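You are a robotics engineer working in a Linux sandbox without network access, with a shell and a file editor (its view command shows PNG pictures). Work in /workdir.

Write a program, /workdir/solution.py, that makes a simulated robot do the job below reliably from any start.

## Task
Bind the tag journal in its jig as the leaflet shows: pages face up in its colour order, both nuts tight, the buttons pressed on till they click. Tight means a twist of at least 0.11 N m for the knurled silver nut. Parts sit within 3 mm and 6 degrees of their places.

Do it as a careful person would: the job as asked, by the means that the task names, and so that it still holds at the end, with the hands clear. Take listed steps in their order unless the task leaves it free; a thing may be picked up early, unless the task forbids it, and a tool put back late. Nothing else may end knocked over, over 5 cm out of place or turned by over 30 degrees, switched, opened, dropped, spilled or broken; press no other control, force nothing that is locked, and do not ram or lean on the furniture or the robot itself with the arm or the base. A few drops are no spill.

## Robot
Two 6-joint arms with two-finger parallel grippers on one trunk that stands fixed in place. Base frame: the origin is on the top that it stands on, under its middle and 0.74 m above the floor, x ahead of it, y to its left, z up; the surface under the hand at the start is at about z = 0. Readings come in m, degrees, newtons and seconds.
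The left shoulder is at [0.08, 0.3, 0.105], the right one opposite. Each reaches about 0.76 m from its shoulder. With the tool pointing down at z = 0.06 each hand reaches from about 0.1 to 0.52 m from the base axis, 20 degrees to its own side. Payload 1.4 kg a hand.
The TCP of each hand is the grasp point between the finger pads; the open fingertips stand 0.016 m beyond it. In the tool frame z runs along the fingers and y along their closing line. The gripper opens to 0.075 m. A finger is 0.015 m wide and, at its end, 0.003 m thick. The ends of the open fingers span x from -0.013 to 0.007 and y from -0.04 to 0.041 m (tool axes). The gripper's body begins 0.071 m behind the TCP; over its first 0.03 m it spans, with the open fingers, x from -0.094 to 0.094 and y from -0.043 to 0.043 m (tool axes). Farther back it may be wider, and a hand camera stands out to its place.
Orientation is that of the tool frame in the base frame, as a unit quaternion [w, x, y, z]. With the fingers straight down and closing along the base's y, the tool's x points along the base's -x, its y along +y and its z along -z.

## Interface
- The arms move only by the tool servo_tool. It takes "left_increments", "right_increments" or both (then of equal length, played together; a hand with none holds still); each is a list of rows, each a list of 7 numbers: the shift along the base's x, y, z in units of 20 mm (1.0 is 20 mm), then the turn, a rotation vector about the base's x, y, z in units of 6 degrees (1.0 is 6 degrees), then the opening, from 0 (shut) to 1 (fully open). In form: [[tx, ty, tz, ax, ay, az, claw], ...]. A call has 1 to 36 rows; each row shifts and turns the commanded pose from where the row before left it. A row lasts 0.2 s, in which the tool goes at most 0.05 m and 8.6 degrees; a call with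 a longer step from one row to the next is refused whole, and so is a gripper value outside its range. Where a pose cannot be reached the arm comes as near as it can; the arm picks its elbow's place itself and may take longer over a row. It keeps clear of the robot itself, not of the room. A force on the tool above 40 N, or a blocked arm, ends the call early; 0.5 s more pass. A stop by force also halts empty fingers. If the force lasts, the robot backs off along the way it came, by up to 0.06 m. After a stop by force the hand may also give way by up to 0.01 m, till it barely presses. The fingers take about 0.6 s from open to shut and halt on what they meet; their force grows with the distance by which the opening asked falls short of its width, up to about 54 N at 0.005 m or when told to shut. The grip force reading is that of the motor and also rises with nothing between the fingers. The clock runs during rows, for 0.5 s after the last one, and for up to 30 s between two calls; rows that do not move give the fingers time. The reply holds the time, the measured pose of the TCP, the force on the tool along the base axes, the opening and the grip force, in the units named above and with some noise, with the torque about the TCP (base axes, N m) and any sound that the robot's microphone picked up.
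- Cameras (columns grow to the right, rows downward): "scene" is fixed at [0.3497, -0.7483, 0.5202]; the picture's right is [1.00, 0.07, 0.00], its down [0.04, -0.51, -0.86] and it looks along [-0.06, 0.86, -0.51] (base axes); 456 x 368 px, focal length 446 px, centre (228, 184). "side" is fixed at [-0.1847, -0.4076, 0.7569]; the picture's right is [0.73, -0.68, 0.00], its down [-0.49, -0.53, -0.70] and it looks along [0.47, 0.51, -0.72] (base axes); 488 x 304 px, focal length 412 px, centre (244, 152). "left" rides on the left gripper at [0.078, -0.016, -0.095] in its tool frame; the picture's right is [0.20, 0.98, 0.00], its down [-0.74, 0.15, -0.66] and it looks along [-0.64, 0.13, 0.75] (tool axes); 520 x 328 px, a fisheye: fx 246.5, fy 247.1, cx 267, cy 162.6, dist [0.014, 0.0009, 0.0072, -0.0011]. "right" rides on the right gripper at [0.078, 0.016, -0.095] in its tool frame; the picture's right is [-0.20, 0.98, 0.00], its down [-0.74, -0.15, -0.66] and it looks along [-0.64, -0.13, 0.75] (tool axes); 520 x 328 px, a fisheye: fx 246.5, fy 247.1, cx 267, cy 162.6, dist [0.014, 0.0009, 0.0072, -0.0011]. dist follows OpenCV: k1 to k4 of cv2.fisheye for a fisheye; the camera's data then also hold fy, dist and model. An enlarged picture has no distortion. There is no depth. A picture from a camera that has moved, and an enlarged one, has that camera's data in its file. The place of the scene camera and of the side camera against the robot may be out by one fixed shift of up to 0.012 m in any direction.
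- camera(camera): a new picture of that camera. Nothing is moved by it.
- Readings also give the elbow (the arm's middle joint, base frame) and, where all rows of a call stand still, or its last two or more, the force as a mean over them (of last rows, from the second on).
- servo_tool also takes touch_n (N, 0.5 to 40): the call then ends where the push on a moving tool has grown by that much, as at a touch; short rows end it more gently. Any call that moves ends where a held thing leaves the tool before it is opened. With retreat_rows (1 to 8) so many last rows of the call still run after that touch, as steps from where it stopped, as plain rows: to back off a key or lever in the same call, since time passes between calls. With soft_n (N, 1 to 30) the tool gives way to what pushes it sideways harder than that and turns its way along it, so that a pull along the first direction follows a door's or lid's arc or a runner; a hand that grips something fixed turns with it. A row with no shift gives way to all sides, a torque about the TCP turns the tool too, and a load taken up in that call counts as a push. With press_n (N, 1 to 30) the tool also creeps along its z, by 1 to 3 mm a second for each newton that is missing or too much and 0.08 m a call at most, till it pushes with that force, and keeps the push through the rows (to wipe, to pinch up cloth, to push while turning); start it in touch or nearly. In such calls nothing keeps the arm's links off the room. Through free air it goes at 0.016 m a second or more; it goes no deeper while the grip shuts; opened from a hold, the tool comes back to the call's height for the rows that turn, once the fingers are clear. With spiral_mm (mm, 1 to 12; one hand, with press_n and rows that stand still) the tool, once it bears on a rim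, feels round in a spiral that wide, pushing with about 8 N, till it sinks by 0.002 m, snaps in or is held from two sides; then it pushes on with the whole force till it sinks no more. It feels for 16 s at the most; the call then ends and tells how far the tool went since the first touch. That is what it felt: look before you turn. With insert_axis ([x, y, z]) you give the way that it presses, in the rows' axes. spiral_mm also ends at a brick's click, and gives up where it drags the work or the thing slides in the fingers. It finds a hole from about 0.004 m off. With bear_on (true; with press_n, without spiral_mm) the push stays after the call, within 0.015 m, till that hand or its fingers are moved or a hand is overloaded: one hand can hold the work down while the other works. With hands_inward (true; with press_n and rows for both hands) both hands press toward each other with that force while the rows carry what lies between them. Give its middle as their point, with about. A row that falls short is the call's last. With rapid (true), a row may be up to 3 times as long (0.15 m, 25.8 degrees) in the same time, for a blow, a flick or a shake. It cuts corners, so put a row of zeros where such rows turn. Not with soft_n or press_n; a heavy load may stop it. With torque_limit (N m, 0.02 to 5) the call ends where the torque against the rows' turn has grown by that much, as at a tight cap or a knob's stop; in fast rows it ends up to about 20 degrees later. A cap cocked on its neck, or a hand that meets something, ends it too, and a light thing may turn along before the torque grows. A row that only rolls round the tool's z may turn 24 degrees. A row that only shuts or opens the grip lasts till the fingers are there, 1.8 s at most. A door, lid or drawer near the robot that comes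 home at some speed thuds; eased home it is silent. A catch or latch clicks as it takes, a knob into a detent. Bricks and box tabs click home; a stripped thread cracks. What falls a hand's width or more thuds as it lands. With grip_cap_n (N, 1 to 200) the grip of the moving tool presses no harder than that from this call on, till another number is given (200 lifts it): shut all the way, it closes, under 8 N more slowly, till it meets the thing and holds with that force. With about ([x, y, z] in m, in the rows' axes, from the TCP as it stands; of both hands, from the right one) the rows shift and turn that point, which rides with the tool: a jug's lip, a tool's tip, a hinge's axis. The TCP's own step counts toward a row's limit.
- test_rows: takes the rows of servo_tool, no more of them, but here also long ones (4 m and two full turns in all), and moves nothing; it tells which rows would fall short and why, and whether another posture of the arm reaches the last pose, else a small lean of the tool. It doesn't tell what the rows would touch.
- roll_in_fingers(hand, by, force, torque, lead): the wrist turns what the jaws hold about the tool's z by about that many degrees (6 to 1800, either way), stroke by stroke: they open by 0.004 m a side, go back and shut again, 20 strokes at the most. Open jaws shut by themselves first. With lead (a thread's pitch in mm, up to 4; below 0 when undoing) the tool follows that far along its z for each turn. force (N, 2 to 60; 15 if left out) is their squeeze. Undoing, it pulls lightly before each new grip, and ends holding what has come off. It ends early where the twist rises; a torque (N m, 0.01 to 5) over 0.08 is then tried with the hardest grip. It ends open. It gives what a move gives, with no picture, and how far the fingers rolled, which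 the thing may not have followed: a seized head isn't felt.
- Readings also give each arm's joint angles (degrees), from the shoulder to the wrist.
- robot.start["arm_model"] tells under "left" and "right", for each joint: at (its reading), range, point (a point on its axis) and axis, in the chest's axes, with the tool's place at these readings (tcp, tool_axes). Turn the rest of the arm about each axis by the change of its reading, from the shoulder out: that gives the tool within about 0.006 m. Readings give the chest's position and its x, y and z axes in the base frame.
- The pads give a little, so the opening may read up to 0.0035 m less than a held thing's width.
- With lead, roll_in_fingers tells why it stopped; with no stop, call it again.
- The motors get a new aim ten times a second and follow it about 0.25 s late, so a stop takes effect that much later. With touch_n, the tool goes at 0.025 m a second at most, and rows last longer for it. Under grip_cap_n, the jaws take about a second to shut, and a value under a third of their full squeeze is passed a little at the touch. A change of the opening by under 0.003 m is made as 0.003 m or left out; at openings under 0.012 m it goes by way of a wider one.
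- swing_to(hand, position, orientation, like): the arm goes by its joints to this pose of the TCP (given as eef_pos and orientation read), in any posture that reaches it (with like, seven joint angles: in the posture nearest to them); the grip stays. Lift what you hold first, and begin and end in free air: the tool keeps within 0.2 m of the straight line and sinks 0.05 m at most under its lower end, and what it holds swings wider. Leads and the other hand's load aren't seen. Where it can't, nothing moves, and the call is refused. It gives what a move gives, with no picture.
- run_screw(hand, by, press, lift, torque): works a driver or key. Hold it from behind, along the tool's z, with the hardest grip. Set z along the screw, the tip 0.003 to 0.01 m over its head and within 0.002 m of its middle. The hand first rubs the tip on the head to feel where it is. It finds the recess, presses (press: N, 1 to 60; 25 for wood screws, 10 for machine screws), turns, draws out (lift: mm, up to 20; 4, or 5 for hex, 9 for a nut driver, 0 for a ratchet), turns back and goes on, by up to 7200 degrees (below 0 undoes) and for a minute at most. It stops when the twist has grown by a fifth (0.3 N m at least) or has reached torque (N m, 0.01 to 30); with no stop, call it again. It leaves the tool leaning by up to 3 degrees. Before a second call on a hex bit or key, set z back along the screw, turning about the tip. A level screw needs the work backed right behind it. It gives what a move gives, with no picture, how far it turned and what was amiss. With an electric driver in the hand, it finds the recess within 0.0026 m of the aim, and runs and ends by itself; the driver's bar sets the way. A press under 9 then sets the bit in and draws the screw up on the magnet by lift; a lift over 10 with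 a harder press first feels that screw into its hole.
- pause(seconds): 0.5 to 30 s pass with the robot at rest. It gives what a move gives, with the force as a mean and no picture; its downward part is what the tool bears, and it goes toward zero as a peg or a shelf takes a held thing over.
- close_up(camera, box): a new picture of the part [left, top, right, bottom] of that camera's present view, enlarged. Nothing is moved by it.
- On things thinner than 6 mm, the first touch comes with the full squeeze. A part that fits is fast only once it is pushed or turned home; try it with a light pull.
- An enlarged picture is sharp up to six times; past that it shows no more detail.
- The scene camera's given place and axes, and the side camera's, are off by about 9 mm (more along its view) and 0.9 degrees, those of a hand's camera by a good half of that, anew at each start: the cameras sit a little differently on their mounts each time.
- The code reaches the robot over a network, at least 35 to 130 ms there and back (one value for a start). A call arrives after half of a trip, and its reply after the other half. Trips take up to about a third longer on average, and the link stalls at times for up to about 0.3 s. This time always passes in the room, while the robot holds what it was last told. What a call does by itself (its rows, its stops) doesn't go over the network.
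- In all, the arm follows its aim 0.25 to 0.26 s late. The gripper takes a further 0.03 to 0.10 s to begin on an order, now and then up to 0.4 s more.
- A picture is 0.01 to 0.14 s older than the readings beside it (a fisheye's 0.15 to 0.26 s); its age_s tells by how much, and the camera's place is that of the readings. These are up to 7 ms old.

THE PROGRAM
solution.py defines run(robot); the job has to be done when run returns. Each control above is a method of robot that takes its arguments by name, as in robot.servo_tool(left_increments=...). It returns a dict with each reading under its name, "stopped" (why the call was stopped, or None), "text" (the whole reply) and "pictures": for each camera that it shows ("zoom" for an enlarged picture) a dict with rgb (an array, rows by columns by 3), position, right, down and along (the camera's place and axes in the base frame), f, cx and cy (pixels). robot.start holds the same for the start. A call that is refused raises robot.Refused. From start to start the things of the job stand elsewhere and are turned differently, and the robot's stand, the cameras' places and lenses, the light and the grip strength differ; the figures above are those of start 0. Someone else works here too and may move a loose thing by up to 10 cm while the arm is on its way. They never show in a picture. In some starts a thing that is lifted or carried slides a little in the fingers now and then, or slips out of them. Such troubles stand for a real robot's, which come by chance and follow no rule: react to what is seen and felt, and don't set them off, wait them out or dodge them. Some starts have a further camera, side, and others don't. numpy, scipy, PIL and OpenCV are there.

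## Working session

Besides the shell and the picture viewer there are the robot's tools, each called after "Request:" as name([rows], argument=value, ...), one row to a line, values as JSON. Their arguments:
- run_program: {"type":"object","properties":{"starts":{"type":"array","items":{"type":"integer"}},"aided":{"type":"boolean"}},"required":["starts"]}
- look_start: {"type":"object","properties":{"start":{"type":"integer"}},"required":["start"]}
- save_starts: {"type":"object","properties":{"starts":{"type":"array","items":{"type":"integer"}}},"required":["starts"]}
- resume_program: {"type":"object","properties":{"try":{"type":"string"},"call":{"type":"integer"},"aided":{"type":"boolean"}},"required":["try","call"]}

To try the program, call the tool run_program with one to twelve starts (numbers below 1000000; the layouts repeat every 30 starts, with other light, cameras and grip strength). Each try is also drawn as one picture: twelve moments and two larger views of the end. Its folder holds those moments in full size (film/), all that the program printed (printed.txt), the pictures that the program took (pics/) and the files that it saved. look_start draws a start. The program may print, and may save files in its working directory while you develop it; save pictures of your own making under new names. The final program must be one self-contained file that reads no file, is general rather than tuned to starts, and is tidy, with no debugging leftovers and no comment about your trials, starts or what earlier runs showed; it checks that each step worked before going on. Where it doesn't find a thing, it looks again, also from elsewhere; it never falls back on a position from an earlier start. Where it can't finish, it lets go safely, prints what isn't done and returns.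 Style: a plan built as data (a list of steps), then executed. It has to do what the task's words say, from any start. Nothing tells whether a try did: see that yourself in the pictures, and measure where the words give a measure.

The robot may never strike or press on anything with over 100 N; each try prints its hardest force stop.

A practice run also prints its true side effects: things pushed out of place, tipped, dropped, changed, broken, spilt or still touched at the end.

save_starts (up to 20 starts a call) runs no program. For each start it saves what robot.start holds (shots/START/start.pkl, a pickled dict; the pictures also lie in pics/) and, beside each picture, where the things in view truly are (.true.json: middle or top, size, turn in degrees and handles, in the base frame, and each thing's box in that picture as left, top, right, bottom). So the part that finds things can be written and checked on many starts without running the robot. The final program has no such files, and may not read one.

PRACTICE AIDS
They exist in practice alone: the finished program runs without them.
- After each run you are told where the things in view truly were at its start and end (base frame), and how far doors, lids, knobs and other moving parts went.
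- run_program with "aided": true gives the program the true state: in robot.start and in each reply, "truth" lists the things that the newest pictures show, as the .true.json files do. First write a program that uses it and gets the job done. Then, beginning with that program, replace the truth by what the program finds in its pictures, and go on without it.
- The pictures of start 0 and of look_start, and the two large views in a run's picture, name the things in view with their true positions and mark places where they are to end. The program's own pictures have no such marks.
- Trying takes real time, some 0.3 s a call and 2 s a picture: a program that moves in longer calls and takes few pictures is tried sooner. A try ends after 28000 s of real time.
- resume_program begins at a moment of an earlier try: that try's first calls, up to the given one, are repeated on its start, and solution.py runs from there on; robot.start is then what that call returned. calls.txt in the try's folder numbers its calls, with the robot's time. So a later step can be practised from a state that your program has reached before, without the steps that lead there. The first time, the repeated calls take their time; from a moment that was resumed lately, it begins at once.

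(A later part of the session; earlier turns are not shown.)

Request:
run_program(starts=[61,66,67,70,71,72,73,74,76,77,79,80], aided=true)

```text
start 61: the program ran to its end; ended at 555 s after 204 calls; force stops 0; side effects: none; picture: runs/028_start61/film.png
truly, at the start (base frame, m): black tag page middle [0.243, 0.095, 0.02], turned -90.0 degrees; brown spacer strip middle [0.233, -0.02, 0.019], turned -90.0 degrees; pink tag page middle [0.338, -0.395, 0.02], turned -90.0 degrees; brown spacer strip middle [0.233, -0.076, 0.019], turned -90.0 degrees; cream tag page middle [0.433, -0.055, 0.02], turned -90.0 degrees; brown spacer strip middle [0.233, -0.132, 0.019], turned -90.0 degrees; teal tag page middle [0.338, 0.095, 0.02], turned -90.0 degrees; brown spacer strip middle [0.233, -0.188, 0.019], turned -90.0 degrees; yellow tag page middle [0.338, -0.055, 0.02], turned -90.0 degrees; brown spacer strip middle [0.233, -0.244, 0.019], turned -90.0 degrees; purple tag page middle [0.433, 0.095, 0.02], turned -90.0 degrees; brown spacer strip middle [0.233, -0.3, 0.019], turned -90.0 degrees; red front cover middle [0.433, -0.395, 0.022], turned -90.0 degrees; brass binding bar middle [0.233, -0.38, 0.019], turned -90.0 degrees; knurled silver nut middle [0.254, -0.571, 0.015], turned -171.0 degrees; knurled silver nut middle [0.177, -0.56, 0.007], turned -93.0 degrees
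truly, at the end (base frame, m): black tag page middle [0.243, 0.095, 0.02], turned -90.0 degrees; brown spacer strip middle [0.233, -0.02, 0.019], turned -90.0 degrees; pink tag page middle [0.338, -0.395, 0.02], turned -90.0 degrees; brown spacer strip middle [0.233, -0.076, 0.019], turned -90.0 degrees; cream tag page middle [0.433, -0.055, 0.02], turned -90.0 degrees; brown spacer strip middle [0.233, -0.132, 0.019], turned -90.0 degrees; teal tag page middle [0.338, 0.095, 0.02], turned -90.0 degrees; brown spacer strip middle [0.233, -0.188, 0.019], turned -90.0 degrees; yellow tag page middle [0.338, -0.055, 0.02], turned -90.0 degrees; brown spacer strip middle [0.233, -0.244, 0.019], turned -90.0 degrees; purple tag page middle [0.433, 0.095, 0.02], turned -90.0 degrees; brown spacer strip middle [0.233, -0.3, 0.019], turned -90.0 degrees; red front cover middle [0.433, -0.395, 0.022], turned -90.0 degrees; brass binding bar middle [0.233, -0.38, 0.019], turned -90.0 degrees; large cream button middle [0.147, -0.12, 0.005], turned -4.0 degrees; binding board middle [0.348, -0.22, 0.009], turned -90.0 degrees

start 66: the program ran to its end; ended at 426 s after 160 calls; force stops 0; side effects: none; picture: runs/028_start66/film.png
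truly, at the start (base frame, m): black tag page middle [0.243, 0.295, 0.02], turned -90.0 degrees; brown spacer strip middle [0.233, 0.18, 0.019], turned -90.0 degrees; pink tag page middle [0.338, -0.195, 0.02], turned -90.0 degrees; brown spacer strip middle [0.233, 0.124, 0.019], turned -90.0 degrees; cream tag page middle [0.433, 0.145, 0.02], turned -90.0 degrees; brown spacer strip middle [0.233, 0.068, 0.019], turned -90.0 degrees; teal tag page middle [0.338, 0.295, 0.02], turned -90.0 degrees; brown spacer strip middle [0.233, 0.012, 0.019], turned -90.0 degrees; yellow tag page middle [0.338, 0.145, 0.02], turned -90.0 degrees; brown spacer strip middle [0.233, -0.044, 0.019], turned -90.0 degrees; purple tag page middle [0.433, 0.295, 0.02], turned -90.0 degrees; brown spacer strip middle [0.233, -0.1, 0.019], turned -90.0 degrees; red front cover middle [0.433, -0.195, 0.022], turned -90.0 degrees; brass binding bar middle [0.233, -0.18, 0.019], turned -90.0 degrees; knurled silver nut middle [0.156, 0.065, 0.006], turned 22.0 degrees; knurled silver nut middle [0.286, -0.251, 0.015], turned -96.0 degrees
truly, at the end (base frame, m): black tag page middle [0.243, 0.295, 0.02], turned -90.0 degrees; brown spacer strip middle [0.233, 0.18, 0.019], turned -90.0 degrees; pink tag page middle [0.338, -0.195, 0.02], turned -90.0 degrees; brown spacer strip middle [0.233, 0.124, 0.019], turned -90.0 degrees; cream tag page middle [0.433, 0.145, 0.02], turned -90.0 degrees; brown spacer strip middle [0.233, 0.068, 0.019], turned -90.0 degrees; teal tag page middle [0.338, 0.295, 0.02], turned -90.0 degrees; brown spacer strip middle [0.233, 0.012, 0.019], turned -90.0 degrees; yellow tag page middle [0.338, 0.145, 0.02], turned -90.0 degrees; brown spacer strip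 middle [0.233, -0.044, 0.019], turned -90.0 degrees; purple tag page middle [0.433, 0.295, 0.02], turned -90.0 degrees; brown spacer strip middle [0.233, -0.1, 0.019], turned -90.0 degrees; red front cover middle [0.433, -0.195, 0.022], turned -90.0 degrees; brass binding bar middle [0.233, -0.18, 0.019], turned -90.0 degrees; knurled silver nut middle [0.149, -0.003, 0.006], turned -114.0 degrees; knurled silver nut middle [0.151, -0.064, 0.006], turned -50.0 degrees

start 67: the program ran to its end; ended at 580 s after 232 calls; force stops 0; side effects: none; picture: runs/028_start67/film.png
truly, at the start (base frame, m): black tag page middle [0.243, 0.395, 0.02], turned -90.0 degrees; brown spacer strip middle [0.233, 0.28, 0.019], turned -90.0 degrees; pink tag page middle [0.338, -0.095, 0.02], turned -90.0 degrees; brown spacer strip middle [0.233, 0.224, 0.019], turned -90.0 degrees; cream tag page middle [0.433, 0.245, 0.02], turned -90.0 degrees; brown spacer strip middle [0.233, 0.168, 0.019], turned -90.0 degrees; teal tag page middle [0.338, 0.395, 0.02], turned -90.0 degrees; brown spacer strip middle [0.233, 0.112, 0.019], turned -90.0 degrees; yellow tag page middle [0.338, 0.245, 0.02], turned -90.0 degrees; brown spacer strip middle [0.233, 0.056, 0.019], turned -90.0 degrees; purple tag page middle [0.433, 0.395, 0.02], turned -90.0 degrees; brown spacer strip middle [0.233, 0.0, 0.019], turned -90.0 degrees; red front cover middle [0.433, -0.095, 0.022], turned -90.0 degrees; brass binding bar middle [0.233, -0.08, 0.019], turned -90.0 degrees; knurled silver nut middle [0.12, 0.095, 0.006], turned -107.0 degrees; knurled silver nut middle [0.173, -0.16, 0.006], turned 83.0 degrees
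truly, at the end (base frame, m): black tag page middle [0.243, 0.395, 0.02], turned -90.0 degrees; brown spacer strip middle [0.233, 0.28, 0.019], turned -90.0 degrees; pink tag page middle [0.338, -0.095, 0.02], turned -90.0 degrees; brown spacer strip middle [0.233, 0.224, 0.019], turned -90.0 degrees; cream tag page middle [0.433, 0.245, 0.02], turned -90.0 degrees; brown spacer strip middle [0.233, 0.168, 0.019], turned -90.0 degrees; teal tag page middle [0.338, 0.395, 0.02], turned -90.0 degrees; brown spacer strip middle [0.233, 0.112, 0.019], turned -90.0 degrees; yellow tag page middle [0.338, 0.245, 0.02], turned -90.0 degrees; brown spacer strip middle [0.233, 0.056, 0.019], turned -90.0 degrees; purple tag page middle [0.433, 0.395, 0.02], turned -90.0 degrees; brown spacer strip middle [0.233, 0.0, 0.019], turned -90.0 degrees; red front cover middle [0.433, -0.095, 0.022], turned -90.0 degrees; brass binding bar middle [0.233, -0.08, 0.019], turned -90.0 degrees; knurled silver nut middle [0.14, -0.031, 0.006], turned -87.0 degrees; knurled silver nut middle [0.14, 0.029, 0.006], turned 148.0 degrees

start 70: the program ran to its end; ended at 748 s after 272 calls; force stops 0; side effects: none; picture: runs/028_start70/film.png
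truly, at the start (base frame, m): black tag page middle [0.243, 0.195, 0.02], turned -90.0 degrees; brown spacer strip middle [0.233, 0.08, 0.019], turned -90.0 degrees; pink tag page middle [0.338, -0.295, 0.02], turned -90.0 degrees; brown spacer strip middle [0.233, 0.024, 0.019], turned -90.0 degrees; cream tag page middle [0.433, 0.045, 0.02], turned -90.0 degrees; brown spacer strip middle [0.233, -0.032, 0.019], turned -90.0 degrees; teal tag page middle [0.338, 0.195, 0.02], turned -90.0 degrees; brown spacer strip middle [0.233, -0.088, 0.019], turned -90.0 degrees; yellow tag page middle [0.338, 0.045, 0.02], turned -90.0 degrees; brown spacer strip middle [0.233, -0.144, 0.019], turned -90.0 degrees; purple tag page middle [0.433, 0.195, 0.02], turned -90.0 degrees; brown spacer strip middle [0.233, -0.2, 0.019], turned -90.0 degrees; red front cover middle [0.433, -0.295, 0.022], turned -90.0 degrees; brass binding bar middle [0.233, -0.28, 0.019], turned -90.0 degrees; knurled silver nut middle [0.272, -0.406, 0.015], turned -125.0 degrees; knurled silver nut middle [0.256, -0.456, 0.015], turned -164.0 degrees
truly, at the end (base frame, m): black tag page middle [0.243, 0.195, 0.02], turned -90.0 degrees; brown spacer strip middle [0.233, 0.08, 0.019], turned -90.0 degrees; pink tag page middle [0.338, -0.295, 0.02], turned -90.0 degrees; brown spacer strip middle [0.233, 0.024, 0.019], turned -90.0 degrees; cream tag page middle [0.433, 0.045, 0.02], turned -90.0 degrees; brown spacer strip middle [0.233, -0.032, 0.019], turned -90.0 degrees; teal tag page middle [0.338, 0.195, 0.02], turned -90.0 degrees; brown spacer strip middle [0.233, -0.088, 0.019], turned -90.0 degrees; yellow tag page middle [0.338, 0.045, 0.02], turned -90.0 degrees; brown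 spacer strip middle [0.233, -0.144, 0.019], turned -90.0 degrees; purple tag page middle [0.433, 0.195, 0.02], turned -90.0 degrees; brown spacer strip middle [0.233, -0.2, 0.019], turned -90.0 degrees; red front cover middle [0.433, -0.295, 0.022], turned -90.0 degrees; brass binding bar middle [0.233, -0.28, 0.019], turned -90.0 degrees; knurled silver nut middle [0.143, -0.03, 0.006], turned 34.0 degrees; knurled silver nut middle [0.142, 0.031, 0.006], turned -174.0 degrees

start 71: the program ran to its end; ended at 3693 s after 1377 calls; force stops 0; side effects: none; picture: runs/028_start71/film.png
truly, at the start (base frame, m): black tag page middle [0.243, 0.195, 0.02], turned -90.0 degrees; brown spacer strip middle [0.233, 0.08, 0.019], turned -90.0 degrees; pink tag page middle [0.338, -0.295, 0.02], turned -90.0 degrees; brown spacer strip middle [0.233, 0.024, 0.019], turned -90.0 degrees; cream tag page middle [0.433, 0.045, 0.02], turned -90.0 degrees; brown spacer strip middle [0.233, -0.032, 0.019], turned -90.0 degrees; teal tag page middle [0.338, 0.195, 0.02], turned -90.0 degrees; brown spacer strip middle [0.233, -0.088, 0.019], turned -90.0 degrees; yellow tag page middle [0.338, 0.045, 0.02], turned -90.0 degrees; brown spacer strip middle [0.233, -0.144, 0.019], turned -90.0 degrees; purple tag page middle [0.433, 0.195, 0.02], turned -90.0 degrees; brown spacer strip middle [0.233, -0.2, 0.019], turned -90.0 degrees; red front cover middle [0.433, -0.295, 0.022], turned -90.0 degrees; brass binding bar middle [0.233, -0.28, 0.019], turned -90.0 degrees; knurled silver nut middle [0.168, -0.044, 0.006], turned -25.0 degrees; knurled silver nut middle [0.251, -0.49, 0.015], turned 34.0 degrees
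truly, at the end (base frame, m): black tag page middle [0.243, 0.195, 0.02], turned -90.0 degrees; brown spacer strip middle [0.233, 0.08, 0.019], turned -90.0 degrees; pink tag page middle [0.338, -0.295, 0.02], turned -90.0 degrees; brown spacer strip middle [0.233, 0.024, 0.019], turned -90.0 degrees; cream tag page middle [0.433, 0.045, 0.02], turned -90.0 degrees; brown spacer strip middle [0.233, -0.032, 0.019], turned -90.0 degrees; teal tag page middle [0.338, 0.195, 0.02], turned -90.0 degrees; brown spacer strip middle [0.233, -0.088, 0.019], turned -90.0 degrees; yellow tag page middle [0.338, 0.045, 0.02], turned -90.0 degrees; brown spacer strip middle [0.233, -0.144, 0.019], turned -90.0 degrees; purple tag page middle [0.433, 0.195, 0.02], turned -90.0 degrees; brown spacer strip middle [0.233, -0.2, 0.019], turned -90.0 degrees; red front cover middle [0.433, -0.295, 0.022], turned -90.0 degrees; brass binding bar middle [0.233, -0.28, 0.019], turned -90.0 degrees; knurled silver nut middle [0.138, -0.029, 0.006], turned 4.0 degrees; knurled silver nut middle [0.137, 0.03, 0.006], turned 78.0 degrees
fetch teal button: no teal button is to be seen
fetch teal button: no teal button is to be seen
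fetch teal button: no teal button is to be seen
fetch teal button: no teal button is to be seen
fetch teal button: no teal button is to be seen
FAILED fetch teal button

start 72: the program ran to its end; ended at 525 s after 205 calls; force stops 0; side effects: none; picture: runs/028_start72/film.png
truly, at the start (base frame, m): black tag page middle [0.243, 0.245, 0.02], turned -90.0 degrees; brown spacer strip middle [0.233, 0.13, 0.019], turned -90.0 degrees; pink tag page middle [0.338, -0.245, 0.02], turned -90.0 degrees; brown spacer strip middle [0.233, 0.074, 0.019], turned -90.0 degrees; cream tag page middle [0.433, 0.095, 0.02], turned -90.0 degrees; brown spacer strip middle [0.233, 0.018, 0.019], turned -90.0 degrees; teal tag page middle [0.338, 0.245, 0.02], turned -90.0 degrees; brown spacer strip middle [0.233, -0.038, 0.019], turned -90.0 degrees; yellow tag page middle [0.338, 0.095, 0.02], turned -90.0 degrees; brown spacer strip middle [0.233, -0.094, 0.019], turned -90.0 degrees; purple tag page middle [0.433, 0.245, 0.02], turned -90.0 degrees; brown spacer strip middle [0.233, -0.15, 0.019], turned -90.0 degrees; red front cover middle [0.433, -0.245, 0.022], turned -90.0 degrees; brass binding bar middle [0.233, -0.23, 0.019], turned -90.0 degrees; knurled silver nut middle [0.146, -0.164, 0.006], turned 141.0 degrees; knurled silver nut middle [0.257, -0.19, 0.015], turned -71.0 degrees
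truly, at the end (base frame, m): black tag page middle [0.243, 0.245, 0.02], turned -90.0 degrees; brown spacer strip middle [0.233, 0.13, 0.019], turned -90.0 degrees; pink tag page middle [0.338, -0.245, 0.02], turned -90.0 degrees; brown spacer strip middle [0.233, 0.074, 0.019], turned -90.0 degrees; cream tag page middle [0.433, 0.095, 0.02], turned -90.0 degrees; brown spacer strip middle [0.233, 0.018, 0.019], turned -90.0 degrees; teal tag page middle [0.338, 0.245, 0.02], turned -90.0 degrees; brown spacer strip middle [0.233, -0.038, 0.019], turned -90.0 degrees; yellow tag page middle [0.338, 0.095, 0.02], turned -90.0 degrees; brown spacer strip middle [0.233, -0.094, 0.019], turned -90.0 degrees; purple tag page middle [0.433, 0.245, 0.02], turned -90.0 degrees; brown spacer strip middle [0.233, -0.15, 0.019], turned -90.0 degrees; red front cover middle [0.433, -0.245, 0.022], turned -90.0 degrees; brass binding bar middle [0.233, -0.23, 0.019], turned -90.0 degrees; knurled silver nut middle [0.148, -0.064, 0.006], turned 141.0 degrees; large cream button middle [0.147, -0.123, 0.005], turned 54.0 degrees

start 73: the program ran to its end; ended at 447 s after 168 calls; force stops 0; side effects: none; picture: runs/028_start73/film.png
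truly, at the start (base frame, m): black tag page middle [0.243, 0.345, 0.02], turned -90.0 degrees; brown spacer strip middle [0.233, 0.23, 0.019], turned -90.0 degrees; pink tag page middle [0.338, -0.145, 0.02], turned -90.0 degrees; brown spacer strip middle [0.233, 0.174, 0.019], turned -90.0 degrees; cream tag page middle [0.433, 0.195, 0.02], turned -90.0 degrees; brown spacer strip middle [0.233, 0.118, 0.019], turned -90.0 degrees; teal tag page middle [0.338, 0.345, 0.02], turned -90.0 degrees; brown spacer strip middle [0.233, 0.062, 0.019], turned -90.0 degrees; yellow tag page middle [0.338, 0.195, 0.02], turned -90.0 degrees; brown spacer strip middle [0.233, 0.006, 0.019], turned -90.0 degrees; purple tag page middle [0.433, 0.345, 0.02], turned -90.0 degrees; brown spacer strip middle [0.233, -0.05, 0.019], turned -90.0 degrees; red front cover middle [0.433, -0.145, 0.022], turned -90.0 degrees; brass binding bar middle [0.233, -0.13, 0.019], turned -90.0 degrees; knurled silver nut middle [0.164, 0.104, 0.006], turned -171.0 degrees; knurled silver nut middle [0.295, -0.315, 0.015], turned 102.0 degrees
truly, at the end (base frame, m): black tag page middle [0.243, 0.345, 0.02], turned -90.0 degrees; brown spacer strip middle [0.233, 0.23, 0.019], turned -90.0 degrees; pink tag page middle [0.338, -0.145, 0.02], turned -90.0 degrees; brown spacer strip middle [0.233, 0.174, 0.019], turned -90.0 degrees; cream tag page middle [0.433, 0.195, 0.02], turned -90.0 degrees; brown spacer strip middle [0.233, 0.118, 0.019], turned -90.0 degrees; teal tag page middle [0.338, 0.345, 0.02], turned -90.0 degrees; brown spacer strip middle [0.233, 0.062, 0.019], turned -90.0 degrees; yellow tag page middle [0.338, 0.195, 0.02], turned -90.0 degrees; brown spacer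 strip middle [0.233, 0.006, 0.019], turned -90.0 degrees; purple tag page middle [0.433, 0.345, 0.02], turned -90.0 degrees; brown spacer strip middle [0.233, -0.05, 0.019], turned -90.0 degrees; red front cover middle [0.433, -0.145, 0.022], turned -90.0 degrees; brass binding bar middle [0.233, -0.13, 0.019], turned -90.0 degrees; knurled silver nut middle [0.138, -0.032, 0.006], turned 176.0 degrees; knurled silver nut middle [0.139, 0.025, 0.006], turned 7.0 degrees

start 74: the program ran to its end; ended at 489 s after 191 calls; force stops 0; side effects: none; picture: runs/028_start74/film.png
truly, at the start (base frame, m): black tag page middle [0.243, 0.395, 0.02], turned -90.0 degrees; brown spacer strip middle [0.233, 0.28, 0.019], turned -90.0 degrees; pink tag page middle [0.338, -0.095, 0.02], turned -90.0 degrees; brown spacer strip middle [0.233, 0.224, 0.019], turned -90.0 degrees; cream tag page middle [0.433, 0.245, 0.02], turned -90.0 degrees; brown spacer strip middle [0.233, 0.168, 0.019], turned -90.0 degrees; teal tag page middle [0.338, 0.395, 0.02], turned -90.0 degrees; brown spacer strip middle [0.233, 0.112, 0.019], turned -90.0 degrees; yellow tag page middle [0.338, 0.245, 0.02], turned -90.0 degrees; brown spacer strip middle [0.233, 0.056, 0.019], turned -90.0 degrees; purple tag page middle [0.433, 0.395, 0.02], turned -90.0 degrees; brown spacer strip middle [0.233, 0.0, 0.019], turned -90.0 degrees; red front cover middle [0.433, -0.095, 0.022], turned -90.0 degrees; brass binding bar middle [0.233, -0.08, 0.019], turned -90.0 degrees; knurled silver nut middle [0.119, -0.124, 0.006], turned 109.0 degrees; knurled silver nut middle [0.273, -0.244, 0.015], turned -116.0 degrees
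truly, at the end (base frame, m): black tag page middle [0.243, 0.395, 0.02], turned -90.0 degrees; brown spacer strip middle [0.233, 0.28, 0.019], turned -90.0 degrees; pink tag page middle [0.338, -0.095, 0.02], turned -90.0 degrees; brown spacer strip middle [0.233, 0.224, 0.019], turned -90.0 degrees; cream tag page middle [0.433, 0.245, 0.02], turned -90.0 degrees; brown spacer strip middle [0.233, 0.168, 0.019], turned -90.0 degrees; teal tag page middle [0.338, 0.395, 0.02], turned -90.0 degrees; brown spacer strip middle [0.233, 0.112, 0.019], turned -90.0 degrees; yellow tag page middle [0.338, 0.245, 0.02], turned -90.0 degrees; brown spacer strip middle [0.233, 0.056, 0.019], turned -90.0 degrees; purple tag page middle [0.433, 0.395, 0.02], turned -90.0 degrees; brown spacer strip middle [0.233, 0.0, 0.019], turned -90.0 degrees; red front cover middle [0.433, -0.095, 0.022], turned -90.0 degrees; brass binding bar middle [0.233, -0.08, 0.019], turned -90.0 degrees; knurled silver nut middle [0.136, -0.031, 0.006], turned -34.0 degrees; knurled silver nut middle [0.137, 0.027, 0.006], turned -158.0 degrees

start 76: the program ran to its end; ended at 665 s after 230 calls; force stops 0; side effects: none; picture: runs/028_start76/film.png
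truly, at the start (base frame, m): black tag page middle [0.243, 0.095, 0.02], turned -90.0 degrees; brown spacer strip middle [0.233, -0.02, 0.019], turned -90.0 degrees; pink tag page middle [0.338, -0.395, 0.02], turned -90.0 degrees; brown spacer strip middle [0.233, -0.076, 0.019], turned -90.0 degrees; cream tag page middle [0.433, -0.055, 0.02], turned -90.0 degrees; brown spacer strip middle [0.233, -0.132, 0.019], turned -90.0 degrees; teal tag page middle [0.338, 0.095, 0.02], turned -90.0 degrees; brown spacer strip middle [0.233, -0.188, 0.019], turned -90.0 degrees; yellow tag page middle [0.338, -0.055, 0.02], turned -90.0 degrees; brown spacer strip middle [0.233, -0.244, 0.019], turned -90.0 degrees; purple tag page middle [0.433, 0.095, 0.02], turned -90.0 degrees; brown spacer strip middle [0.233, -0.3, 0.019], turned -90.0 degrees; red front cover middle [0.433, -0.395, 0.022], turned -90.0 degrees; brass binding bar middle [0.233, -0.38, 0.019], turned -90.0 degrees; knurled silver nut middle [0.173, -0.586, 0.006], turned 9.0 degrees; knurled silver nut middle [0.174, -0.358, 0.009], turned -20.0 degrees
truly, at the end (base frame, m): black tag page middle [0.243, 0.095, 0.02], turned -90.0 degrees; brown spacer strip middle [0.233, -0.02, 0.019], turned -90.0 degrees; pink tag page middle [0.338, -0.395, 0.02], turned -90.0 degrees; brown spacer strip middle [0.233, -0.076, 0.019], turned -90.0 degrees; cream tag page middle [0.433, -0.055, 0.02], turned -90.0 degrees; brown spacer strip middle [0.233, -0.132, 0.019], turned -90.0 degrees; teal tag page middle [0.338, 0.095, 0.02], turned -90.0 degrees; brown spacer strip middle [0.233, -0.188, 0.019], turned -90.0 degrees; yellow tag page middle [0.338, -0.055, 0.02], turned -90.0 degrees; brown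 spacer strip middle [0.233, -0.244, 0.019], turned -90.0 degrees; purple tag page middle [0.433, 0.095, 0.02], turned -90.0 degrees; brown spacer strip middle [0.233, -0.3, 0.019], turned -90.0 degrees; red front cover middle [0.433, -0.395, 0.022], turned -90.0 degrees; brass binding bar middle [0.233, -0.38, 0.019], turned -90.0 degrees; knurled silver nut middle [0.142, 0.028, 0.006], turned -177.0 degrees; knurled silver nut middle [0.141, -0.033, 0.006], turned -6.0 degrees

start 77: the program ran to its end; ended at 602 s after 208 calls; force stops 0; side effects: none; picture: runs/028_start77/film.png
truly, at the start (base frame, m): black tag page middle [0.193, 0.245, 0.02], turned -90.0 degrees; brown spacer strip middle [0.183, 0.13, 0.019], turned -90.0 degrees; pink tag page middle [0.288, -0.245, 0.02], turned -90.0 degrees; brown spacer strip middle [0.183, 0.074, 0.019], turned -90.0 degrees; cream tag page middle [0.383, 0.095, 0.02], turned -90.0 degrees; brown spacer strip middle [0.183, 0.018, 0.019], turned -90.0 degrees; teal tag page middle [0.288, 0.245, 0.02], turned -90.0 degrees; brown spacer strip middle [0.183, -0.038, 0.019], turned -90.0 degrees; yellow tag page middle [0.288, 0.095, 0.02], turned -90.0 degrees; brown spacer strip middle [0.183, -0.094, 0.019], turned -90.0 degrees; purple tag page middle [0.383, 0.245, 0.02], turned -90.0 degrees; brown spacer strip middle [0.183, -0.15, 0.019], turned -90.0 degrees; red front cover middle [0.383, -0.245, 0.022], turned -90.0 degrees; brass binding bar middle [0.183, -0.23, 0.019], turned -90.0 degrees; knurled silver nut middle [0.188, -0.404, 0.015], turned -139.0 degrees; knurled silver nut middle [0.016, -0.096, 0.006], turned 35.0 degrees
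truly, at the end (base frame, m): black tag page middle [0.193, 0.245, 0.02], turned -90.0 degrees; brown spacer strip middle [0.183, 0.13, 0.019], turned -90.0 degrees; pink tag page middle [0.288, -0.245, 0.02], turned -90.0 degrees; brown spacer strip middle [0.183, 0.074, 0.019], turned -90.0 degrees; cream tag page middle [0.383, 0.095, 0.02], turned -90.0 degrees; brown spacer strip middle [0.183, 0.018, 0.019], turned -90.0 degrees; teal tag page middle [0.288, 0.245, 0.02], turned -90.0 degrees; brown spacer strip middle [0.183, -0.038, 0.019], turned -90.0 degrees; yellow tag page middle [0.288, 0.095, 0.02], turned -90.0 degrees; brown spacer strip middle [0.183, -0.094, 0.019], turned -90.0 degrees; purple tag page middle [0.383, 0.245, 0.02], turned -90.0 degrees; brown spacer strip middle [0.183, -0.15, 0.019], turned -90.0 degrees; red front cover middle [0.383, -0.245, 0.022], turned -90.0 degrees; brass binding bar middle [0.183, -0.23, 0.019], turned -90.0 degrees; knurled silver nut middle [0.384, -0.069, 0.015], turned 85.0 degrees; knurled silver nut middle [0.39, -0.008, 0.015], turned -99.0 degrees

start 79: the program ran to its end; ended at 410 s after 167 calls; force stops 0; side effects: none; picture: runs/028_start79/film.png
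truly, at the start (base frame, m): black tag page middle [0.243, 0.295, 0.02], turned -90.0 degrees; brown spacer strip middle [0.233, 0.18, 0.019], turned -90.0 degrees; pink tag page middle [0.338, -0.195, 0.02], turned -90.0 degrees; brown spacer strip middle [0.233, 0.124, 0.019], turned -90.0 degrees; cream tag page middle [0.433, 0.145, 0.02], turned -90.0 degrees; brown spacer strip middle [0.233, 0.068, 0.019], turned -90.0 degrees; teal tag page middle [0.338, 0.295, 0.02], turned -90.0 degrees; brown spacer strip middle [0.233, 0.012, 0.019], turned -90.0 degrees; yellow tag page middle [0.338, 0.145, 0.02], turned -90.0 degrees; brown spacer strip middle [0.233, -0.044, 0.019], turned -90.0 degrees; purple tag page middle [0.433, 0.295, 0.02], turned -90.0 degrees; brown spacer strip middle [0.233, -0.1, 0.019], turned -90.0 degrees; red front cover middle [0.433, -0.195, 0.022], turned -90.0 degrees; brass binding bar middle [0.233, -0.18, 0.019], turned -90.0 degrees; knurled silver nut middle [0.14, -0.22, 0.006], turned -60.0 degrees; knurled silver nut middle [0.196, -0.24, 0.015], turned -9.0 degrees
truly, at the end (base frame, m): black tag page middle [0.243, 0.295, 0.02], turned -90.0 degrees; brown spacer strip middle [0.233, 0.18, 0.019], turned -90.0 degrees; pink tag page middle [0.338, -0.195, 0.02], turned -90.0 degrees; brown spacer strip middle [0.233, 0.124, 0.019], turned -90.0 degrees; cream tag page middle [0.433, 0.145, 0.02], turned -90.0 degrees; brown spacer strip middle [0.233, 0.068, 0.019], turned -90.0 degrees; teal tag page middle [0.338, 0.295, 0.02], turned -90.0 degrees; brown spacer strip middle [0.233, 0.012, 0.019], turned -90.0 degrees; yellow tag page middle [0.338, 0.145, 0.02], turned -90.0 degrees; brown spacer strip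 middle [0.233, -0.044, 0.019], turned -90.0 degrees; purple tag page middle [0.433, 0.295, 0.02], turned -90.0 degrees; brown spacer strip middle [0.233, -0.1, 0.019], turned -90.0 degrees; red front cover middle [0.433, -0.195, 0.022], turned -90.0 degrees; brass binding bar middle [0.233, -0.18, 0.019], turned -90.0 degrees; knurled silver nut middle [0.151, 0.001, 0.006], turned -82.0 degrees; knurled silver nut middle [0.152, -0.058, 0.006], turned 3.0 degrees

start 80: the program ran to its end; ended at 693 s after 247 calls; force stops 0; side effects: none; picture: runs/028_start80/film.png
truly, at the start (base frame, m): black tag page middle [0.243, 0.195, 0.02], turned -90.0 degrees; brown spacer strip middle [0.233, 0.08, 0.019], turned -90.0 degrees; pink tag page middle [0.338, -0.295, 0.02], turned -90.0 degrees; brown spacer strip middle [0.233, 0.024, 0.019], turned -90.0 degrees; cream tag page middle [0.433, 0.045, 0.02], turned -90.0 degrees; brown spacer strip middle [0.233, -0.032, 0.019], turned -90.0 degrees; teal tag page middle [0.338, 0.195, 0.02], turned -90.0 degrees; brown spacer strip middle [0.233, -0.088, 0.019], turned -90.0 degrees; yellow tag page middle [0.338, 0.045, 0.02], turned -90.0 degrees; brown spacer strip middle [0.233, -0.144, 0.019], turned -90.0 degrees; purple tag page middle [0.433, 0.195, 0.02], turned -90.0 degrees; brown spacer strip middle [0.233, -0.2, 0.019], turned -90.0 degrees; red front cover middle [0.433, -0.295, 0.022], turned -90.0 degrees; brass binding bar middle [0.233, -0.28, 0.019], turned -90.0 degrees; knurled silver nut middle [0.226, -0.511, 0.015], turned 147.0 degrees; knurled silver nut middle [0.164, -0.502, 0.006], turned 49.0 degrees
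truly, at the end (base frame, m): black tag page middle [0.243, 0.195, 0.02], turned -90.0 degrees; brown spacer strip middle [0.233, 0.08, 0.019], turned -90.0 degrees; pink tag page middle [0.338, -0.295, 0.02], turned -90.0 degrees; brown spacer strip middle [0.233, 0.024, 0.019], turned -90.0 degrees; cream tag page middle [0.433, 0.045, 0.02], turned -90.0 degrees; brown spacer strip middle [0.233, -0.032, 0.019], turned -90.0 degrees; teal tag page middle [0.338, 0.195, 0.02], turned -90.0 degrees; brown spacer strip middle [0.233, -0.094, 0.017], turned -76.0 degrees; yellow tag page middle [0.338, 0.045, 0.02], turned -90.0 degrees; brown spacer strip middle [0.233, -0.144, 0.019], turned -90.0 degrees; purple tag page middle [0.433, 0.195, 0.02], turned -90.0 degrees; brown spacer strip middle [0.233, -0.2, 0.019], turned -90.0 degrees; red front cover middle [0.433, -0.295, 0.022], turned -90.0 degrees; brass binding bar middle [0.233, -0.28, 0.019], turned -90.0 degrees; large cream button middle [0.149, 0.056, 0.005], turned 124.0 degrees; ink pot rack middle [0.123, -0.825, 0.01], turned -90.0 degrees
```

```bash
cd /workdir && ./tr.py 28 | cut -c1-150; ./tr.py 28 -g "WAY|TEST False" -w 125 | sed 's/ WAY//; s/ button//; s/ cost//' | cut -c1-120
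```

```text
== 028_start61 calls [204] cpu 172 survey [71] idNone 24 miss 0 rests 1 obsFalse 0 heard []
== 028_start66 calls [160] cpu 87 survey [51] idNone 10 miss 0 rests 0 obsFalse 0 heard []
== 028_start67 calls [232] cpu 127 survey [75] idNone 20 miss 0 rests 2 obsFalse 0 heard []
== 028_start70 calls [272] cpu 278 survey [146] idNone 62 miss 0 rests 0 obsFalse 2 heard []
    FALSE? [9] identify brass bar [346.4 89.9 14.6] [0.77, 0.77, 0.76] T[-112,-374,0] y-90 t0
== 028_start71 calls [1377] cpu 2305 survey [115] idNone 811 miss 0 rests 0 obsFalse 0 heard []
    [389] fetch teal button: no teal button is to be seen
    [1325] FAILED fetch teal button
== 028_start72 calls [205] cpu 135 survey [90] idNone 21 miss 0 rests 0 obsFalse 0 heard []
== 028_start73 calls [168] cpu 116 survey [54] idNone 13 miss 0 rests 0 obsFalse 0 heard []
== 028_start74 calls [191] cpu 89 survey [52] idNone 11 miss 0 rests 1 obsFalse 0 heard []
== 028_start76 calls [230] cpu 267 survey [92] idNone 41 miss 0 rests 1 obsFalse 0 heard []
    FALSE? [27] identify spacer [218.9 -52.7 19.7] [1.0, 1.0, 1.0] T[13,26,-10] y-90 t0
== 028_start77 calls [208] cpu 196 survey [91] idNone 32 miss 0 rests 0 obsFalse 0 heard []
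== 028_start79 calls [167] cpu 88 survey [50] idNone 9 miss 0 rests 0 obsFalse 1 heard []
== 028_start80 calls [247] cpu 211 survey [127] idNone 39 miss 0 rests 0 obsFalse 2 heard []
== runs/028_start61
[71] nut [169.2 -559.6 8.6] [56.8 -4.6 -0.9] right 98 z [30.1 -2.4 -48.3] x [0.8 -0.1] op 34 ('REST', array([150.0, 
[93] nut [148.8 -1.6 5.5] [0.0 -0.0 57.0] right 4 z [-0.0 0.0 -57.0] x [-1.0 0.3] op 34 
[112] nut [246.9 -575.4 12.6] [-0.1 -1.1 57.0] right 7 z [0.1 1.1 -57.0] x [-1.0 -0.1] op 34 
[133] teal [502.3 -472.7 14.0] [0.0 0.0 57.0] right 15 z [-0.0 -0.0 -57.0] x [-0.1 -1.0] op 36 
[154] cream [356.9 -501.5 14.0] [0.0 0.0 57.0] right 3 z [-0.0 -0.0 -57.0] x [-0.7 -0.8] op 48 
== runs/028_start66
[52] nut [156.8 68.0 7.4] [0.5 -0.2 57.0] left 8 z [-0.5 0.2 -57.0] x [-0.9 0.5] op 34 
[73] nut [284.8 -249.0 12.8] [-1.0 1.9 57.0] right 27 z [-1.3 2.5 -56.9] x [-0.5 0.9] op 34 
[92] teal [368.2 -305.9 14.1] [0.9 0.6 57.0] right 9 z [-0.9 -0.6 -57.0] x [-0.7 -0.7] op 36 
[111] cream [490.5 -323.7 15.8] [0.8 0.0 57.0] right 13 z [-0.8 -0.0 -57.0] x [0.2 1.0] op 48 
== runs/028_start67
[77] nut [116.3 98.2 10.8] [-3.9 -1.5 56.8] left 9 z [3.9 1.5 -56.8] x [0.4 0.9] op 34 
[82] nut [112.5 95.6 5.5] [-0.0 -0.0 57.0] left 5 z [0.0 0.0 -57.0] x [0.9 0.4] op 34 
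[101] nut [160.3 -159.1 3.2] [-0.1 1.1 57.0] left 57 z [0.1 -1.1 -57.0] x [1.0 0.1] op 24 
[122] teal [510.5 -163.9 6.9] [56.2 -0.9 9.2] right 193 z [15.7 -0.2 -54.8] x [-1.0 0.0] op 36 ('REST', array
[143] teal [129.2 90.3 9.2] [55.1 14.6 2.3] left 103 z [-22.4 -5.9 -52.1] x [-0.9 -0.2] op 36 ('REST', array(
[163] teal [126.7 93.3 5.0] [0.0 0.0 57.0] left 6 z [-0.0 -0.0 -57.0] x [1.0 0.3] op 36 
[183] cream [335.7 -316.0 16.0] [0.2 0.2 57.0] right 10 z [-0.2 -0.2 -57.0] x [-0.8 -0.6] op 48 
== runs/028_start70
[146] nut [262.5 -405.5 12.1] [-0.7 0.3 57.0] right 6 z [0.7 -0.3 -57.0] x [0.6 0.8] op 34 
[166] nut [247.9 -456.0 12.8] [0.2 -0.0 57.0] right 7 z [-0.2 0.0 -57.0] x [-1.0 0.0] op 34 
[187] teal [395.4 -476.4 13.6] [0.0 -0.0 57.0] right 4 z [-0.0 0.0 -57.0] x [-0.4 -0.9] op 36 
[208] cream [328.8 -524.2 11.0] [0.3 -21.9 52.6] right 34 z [2.4 12.8 -55.5] x [-0.3 0.9] op 48 
== runs/028_start71
[116] nut [161.2 -43.8 5.5] [-0.0 -0.0 57.0] right 5 z [0.0 0.0 -57.0] x [-1.0 -0.0] op 34 
[136] nut [240.8 -491.3 13.2] [0.7 -1.3 57.0] right 8 z [-0.7 1.3 -57.0] x [-0.5 0.9] op 34 
[1327] cream [300.0 -496.6 14.1] [0.0 0.0 57.0] right 3 z [-0.0 -0.0 -57.0] x [0.7 0.7] op 48 
== runs/028_start72
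[91] nut [154.8 -166.8 10.6] [-0.8 3.6 56.9] right 15 z [0.8 -3.6 -56.9] x [-0.7 -0.7] op 34 
[96] nut [151.3 -162.8 5.4] [-0.0 0.0 57.0] right 10 z [0.0 -0.0 -57.0] x [0.2 -1.0] op 34 
[114] nut [262.3 -186.0 12.6] [-0.7 1.5 57.0] right 18 z [0.7 -1.5 -57.0] x [0.5 -0.9] op 34 
[134] teal [366.1 -342.3 14.1] [0.0 0.0 57.0] right 8 z [-0.0 -0.0 -57.0] x [-0.4 -0.9] op 36 
[155] cream [476.7 -393.3 14.1] [0.0 0.0 57.0] right 11 z [-0.0 -0.0 -57.0] x [0.1 -1.0] op 48 
== runs/028_start73
[56] nut [158.8 108.5 9.8] [-3.4 -2.4 56.8] left 10 z [3.4 2.4 -56.8] x [0.8 0.6] op 34 
[77] nut [279.8 -316.2 10.6] [0.3 -0.2 57.0] right 32 z [-0.8 -4.7 -56.8] x [-0.1 -1.0] op 34 
[97] teal [428.2 -235.2 14.0] [0.0 -0.0 57.0] right 7 z [-0.0 0.0 -57.0] x [-0.6 0.8] op 36 
[117] cream [417.1 -343.4 13.1] [0.1 -0.1 57.0] right 4 z [-0.1 0.1 -57.0] x [-0.3 0.9] op 48 
== runs/028_start74
[53] nut [115.5 -124.8 10.4] [-3.5 1.7 56.9] left 10 z [3.5 -1.7 -56.9] x [-0.9 -0.3] op 34 
[58] nut [111.2 -123.0 5.4] [-0.0 0.0 57.0] left 7 z [0.0 -0.0 -57.0] x [-0.9 -0.4] op 34 
[79] nut [265.2 -242.4 13.9] [-0.6 2.1 57.0] right 4 z [0.0 0.0 -57.0] x [-0.3 1.0] op 34 ('REST', array([130.0, 30.
[101] nut [130.3 29.9 5.5] [0.0 -0.0 57.0] left 5 z [-0.0 0.0 -57.0] x [-0.9 0.3] op 34 
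[122] teal [386.9 -327.6 6.6] [1.0 -0.2 57.0] right 20 z [-1.0 0.2 -57.0] x [-0.2 -1.0] op 36 
[142] cream [345.6 -280.7 15.0] [0.5 0.3 57.0] right 11 z [-0.5 -0.3 -57.0] x [-0.8 -0.6] op 48 
== runs/028_start76
[93] TEST False -2 right hand would fall short: row 8, 9, 10, 11, 12, 13 (row 8: the arm would meet the robot's body; sh
[94] TEST False 5 right hand would fall short: row 8, 9, 10, 11, 12, 13 (row 8: the arm would meet the robot's body; sho
[95] TEST False -1 right hand would fall short: row 8, 9, 10, 11, 12, 13 (row 8: the arm would meet the robot's body; sh
[96] nut [170.1 -355.6 9.1] [-36.1 -5.7 43.8] right 77 z [7.2 3.2 -56.4] x [-0.9 -0.4] op 35 ('REST', array([130.0, 
[116] nut [131.8 -30.3 5.6] [0.0 -0.0 57.0] right 4 z [-0.0 0.0 -57.0] x [-0.9 0.4] op 34 
[135] nut [176.2 -577.0 12.2] [0.2 1.3 57.0] right 6 z [-0.2 -1.3 -57.0] x [0.9 0.4] op 34 
[140] nut [175.1 -582.5 5.5] [0.0 0.0 57.0] right 20 z [-0.0 -0.0 -57.0] x [1.0 -0.1] op 34 
[159] teal [400.7 -578.9 14.0] [0.0 -0.0 57.0] right 7 z [-0.0 0.0 -57.0] x [0.8 0.5] op 36 
[180] cream [360.6 -485.3 14.0] [-0.0 -0.0 57.0] right 3 z [0.0 0.0 -57.0] x [-0.5 -0.8] op 48 
== runs/028_start77
[93] nut [22.6 -101.0 9.0] [-1.8 3.0 56.9] left 10 z [1.8 -3.0 -56.9] x [1.0 0.3] op 34 
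[116] nut [199.9 -401.8 13.4] [-1.9 0.5 57.0] right 14 z [1.9 -0.5 -57.0] x [-0.0 1.0] op 34 
[136] teal [368.4 -455.8 14.1] [0.0 -0.0 57.0] right 9 z [-0.0 0.0 -57.0] x [0.6 0.8] op 36 
[156] cream [431.5 -442.9 14.1] [0.0 -0.0 57.0] right 11 z [-0.0 0.0 -57.0] x [-0.1 -1.0] op 48 
== runs/028_start79
[51] nut [134.9 -222.2 3.8] [-0.9 -0.2 57.0] right 17 z [0.9 0.2 -57.0] x [-1.0 -0.2] op 34 
[71] nut [190.9 -242.1 12.5] [-0.7 0.7 57.0] right 18 z [0.7 -0.7 -57.0] x [-0.7 0.7] op 34 
[90] teal [456.2 -302.6 13.9] [0.7 0.1 57.0] right 10 z [-0.7 -0.1 -57.0] x [0.2 1.0] op 36 
[98] teal [380.4 -289.9 14.0] [-0.0 -0.0 57.0] right 7 z [0.0 0.0 -57.0] x [-0.1 1.0] op 36 
[118] cream [340.0 -382.3 14.0] [-0.0 0.0 57.0] right 5 z [0.0 -0.0 -57.0] x [0.2 1.0] op 48 
== runs/028_start80
[127] nut [164.6 -497.4 10.9] [-3.6 -1.5 56.9] right 9 z [3.6 1.5 -56.9] x [0.9 0.4] op 34 
[155] nut [222.3 -509.7 11.8] [0.1 -1.4 57.0] right 8 z [-0.1 1.4 -57.0] x [-0.1 1.0] op 34 
[176] teal [421.1 -461.5 13.9] [1.0 0.0 57.0] right 6 z [-1.0 -0.0 -57.0] x [-0.2 -1.0] op 36 
[197] cream [404.7 -401.6 14.0] [0.0 0.0 57.0] right 3 z [-0.0 -0.0 -57.0] x [-0.7 -0.8] op 48 
```

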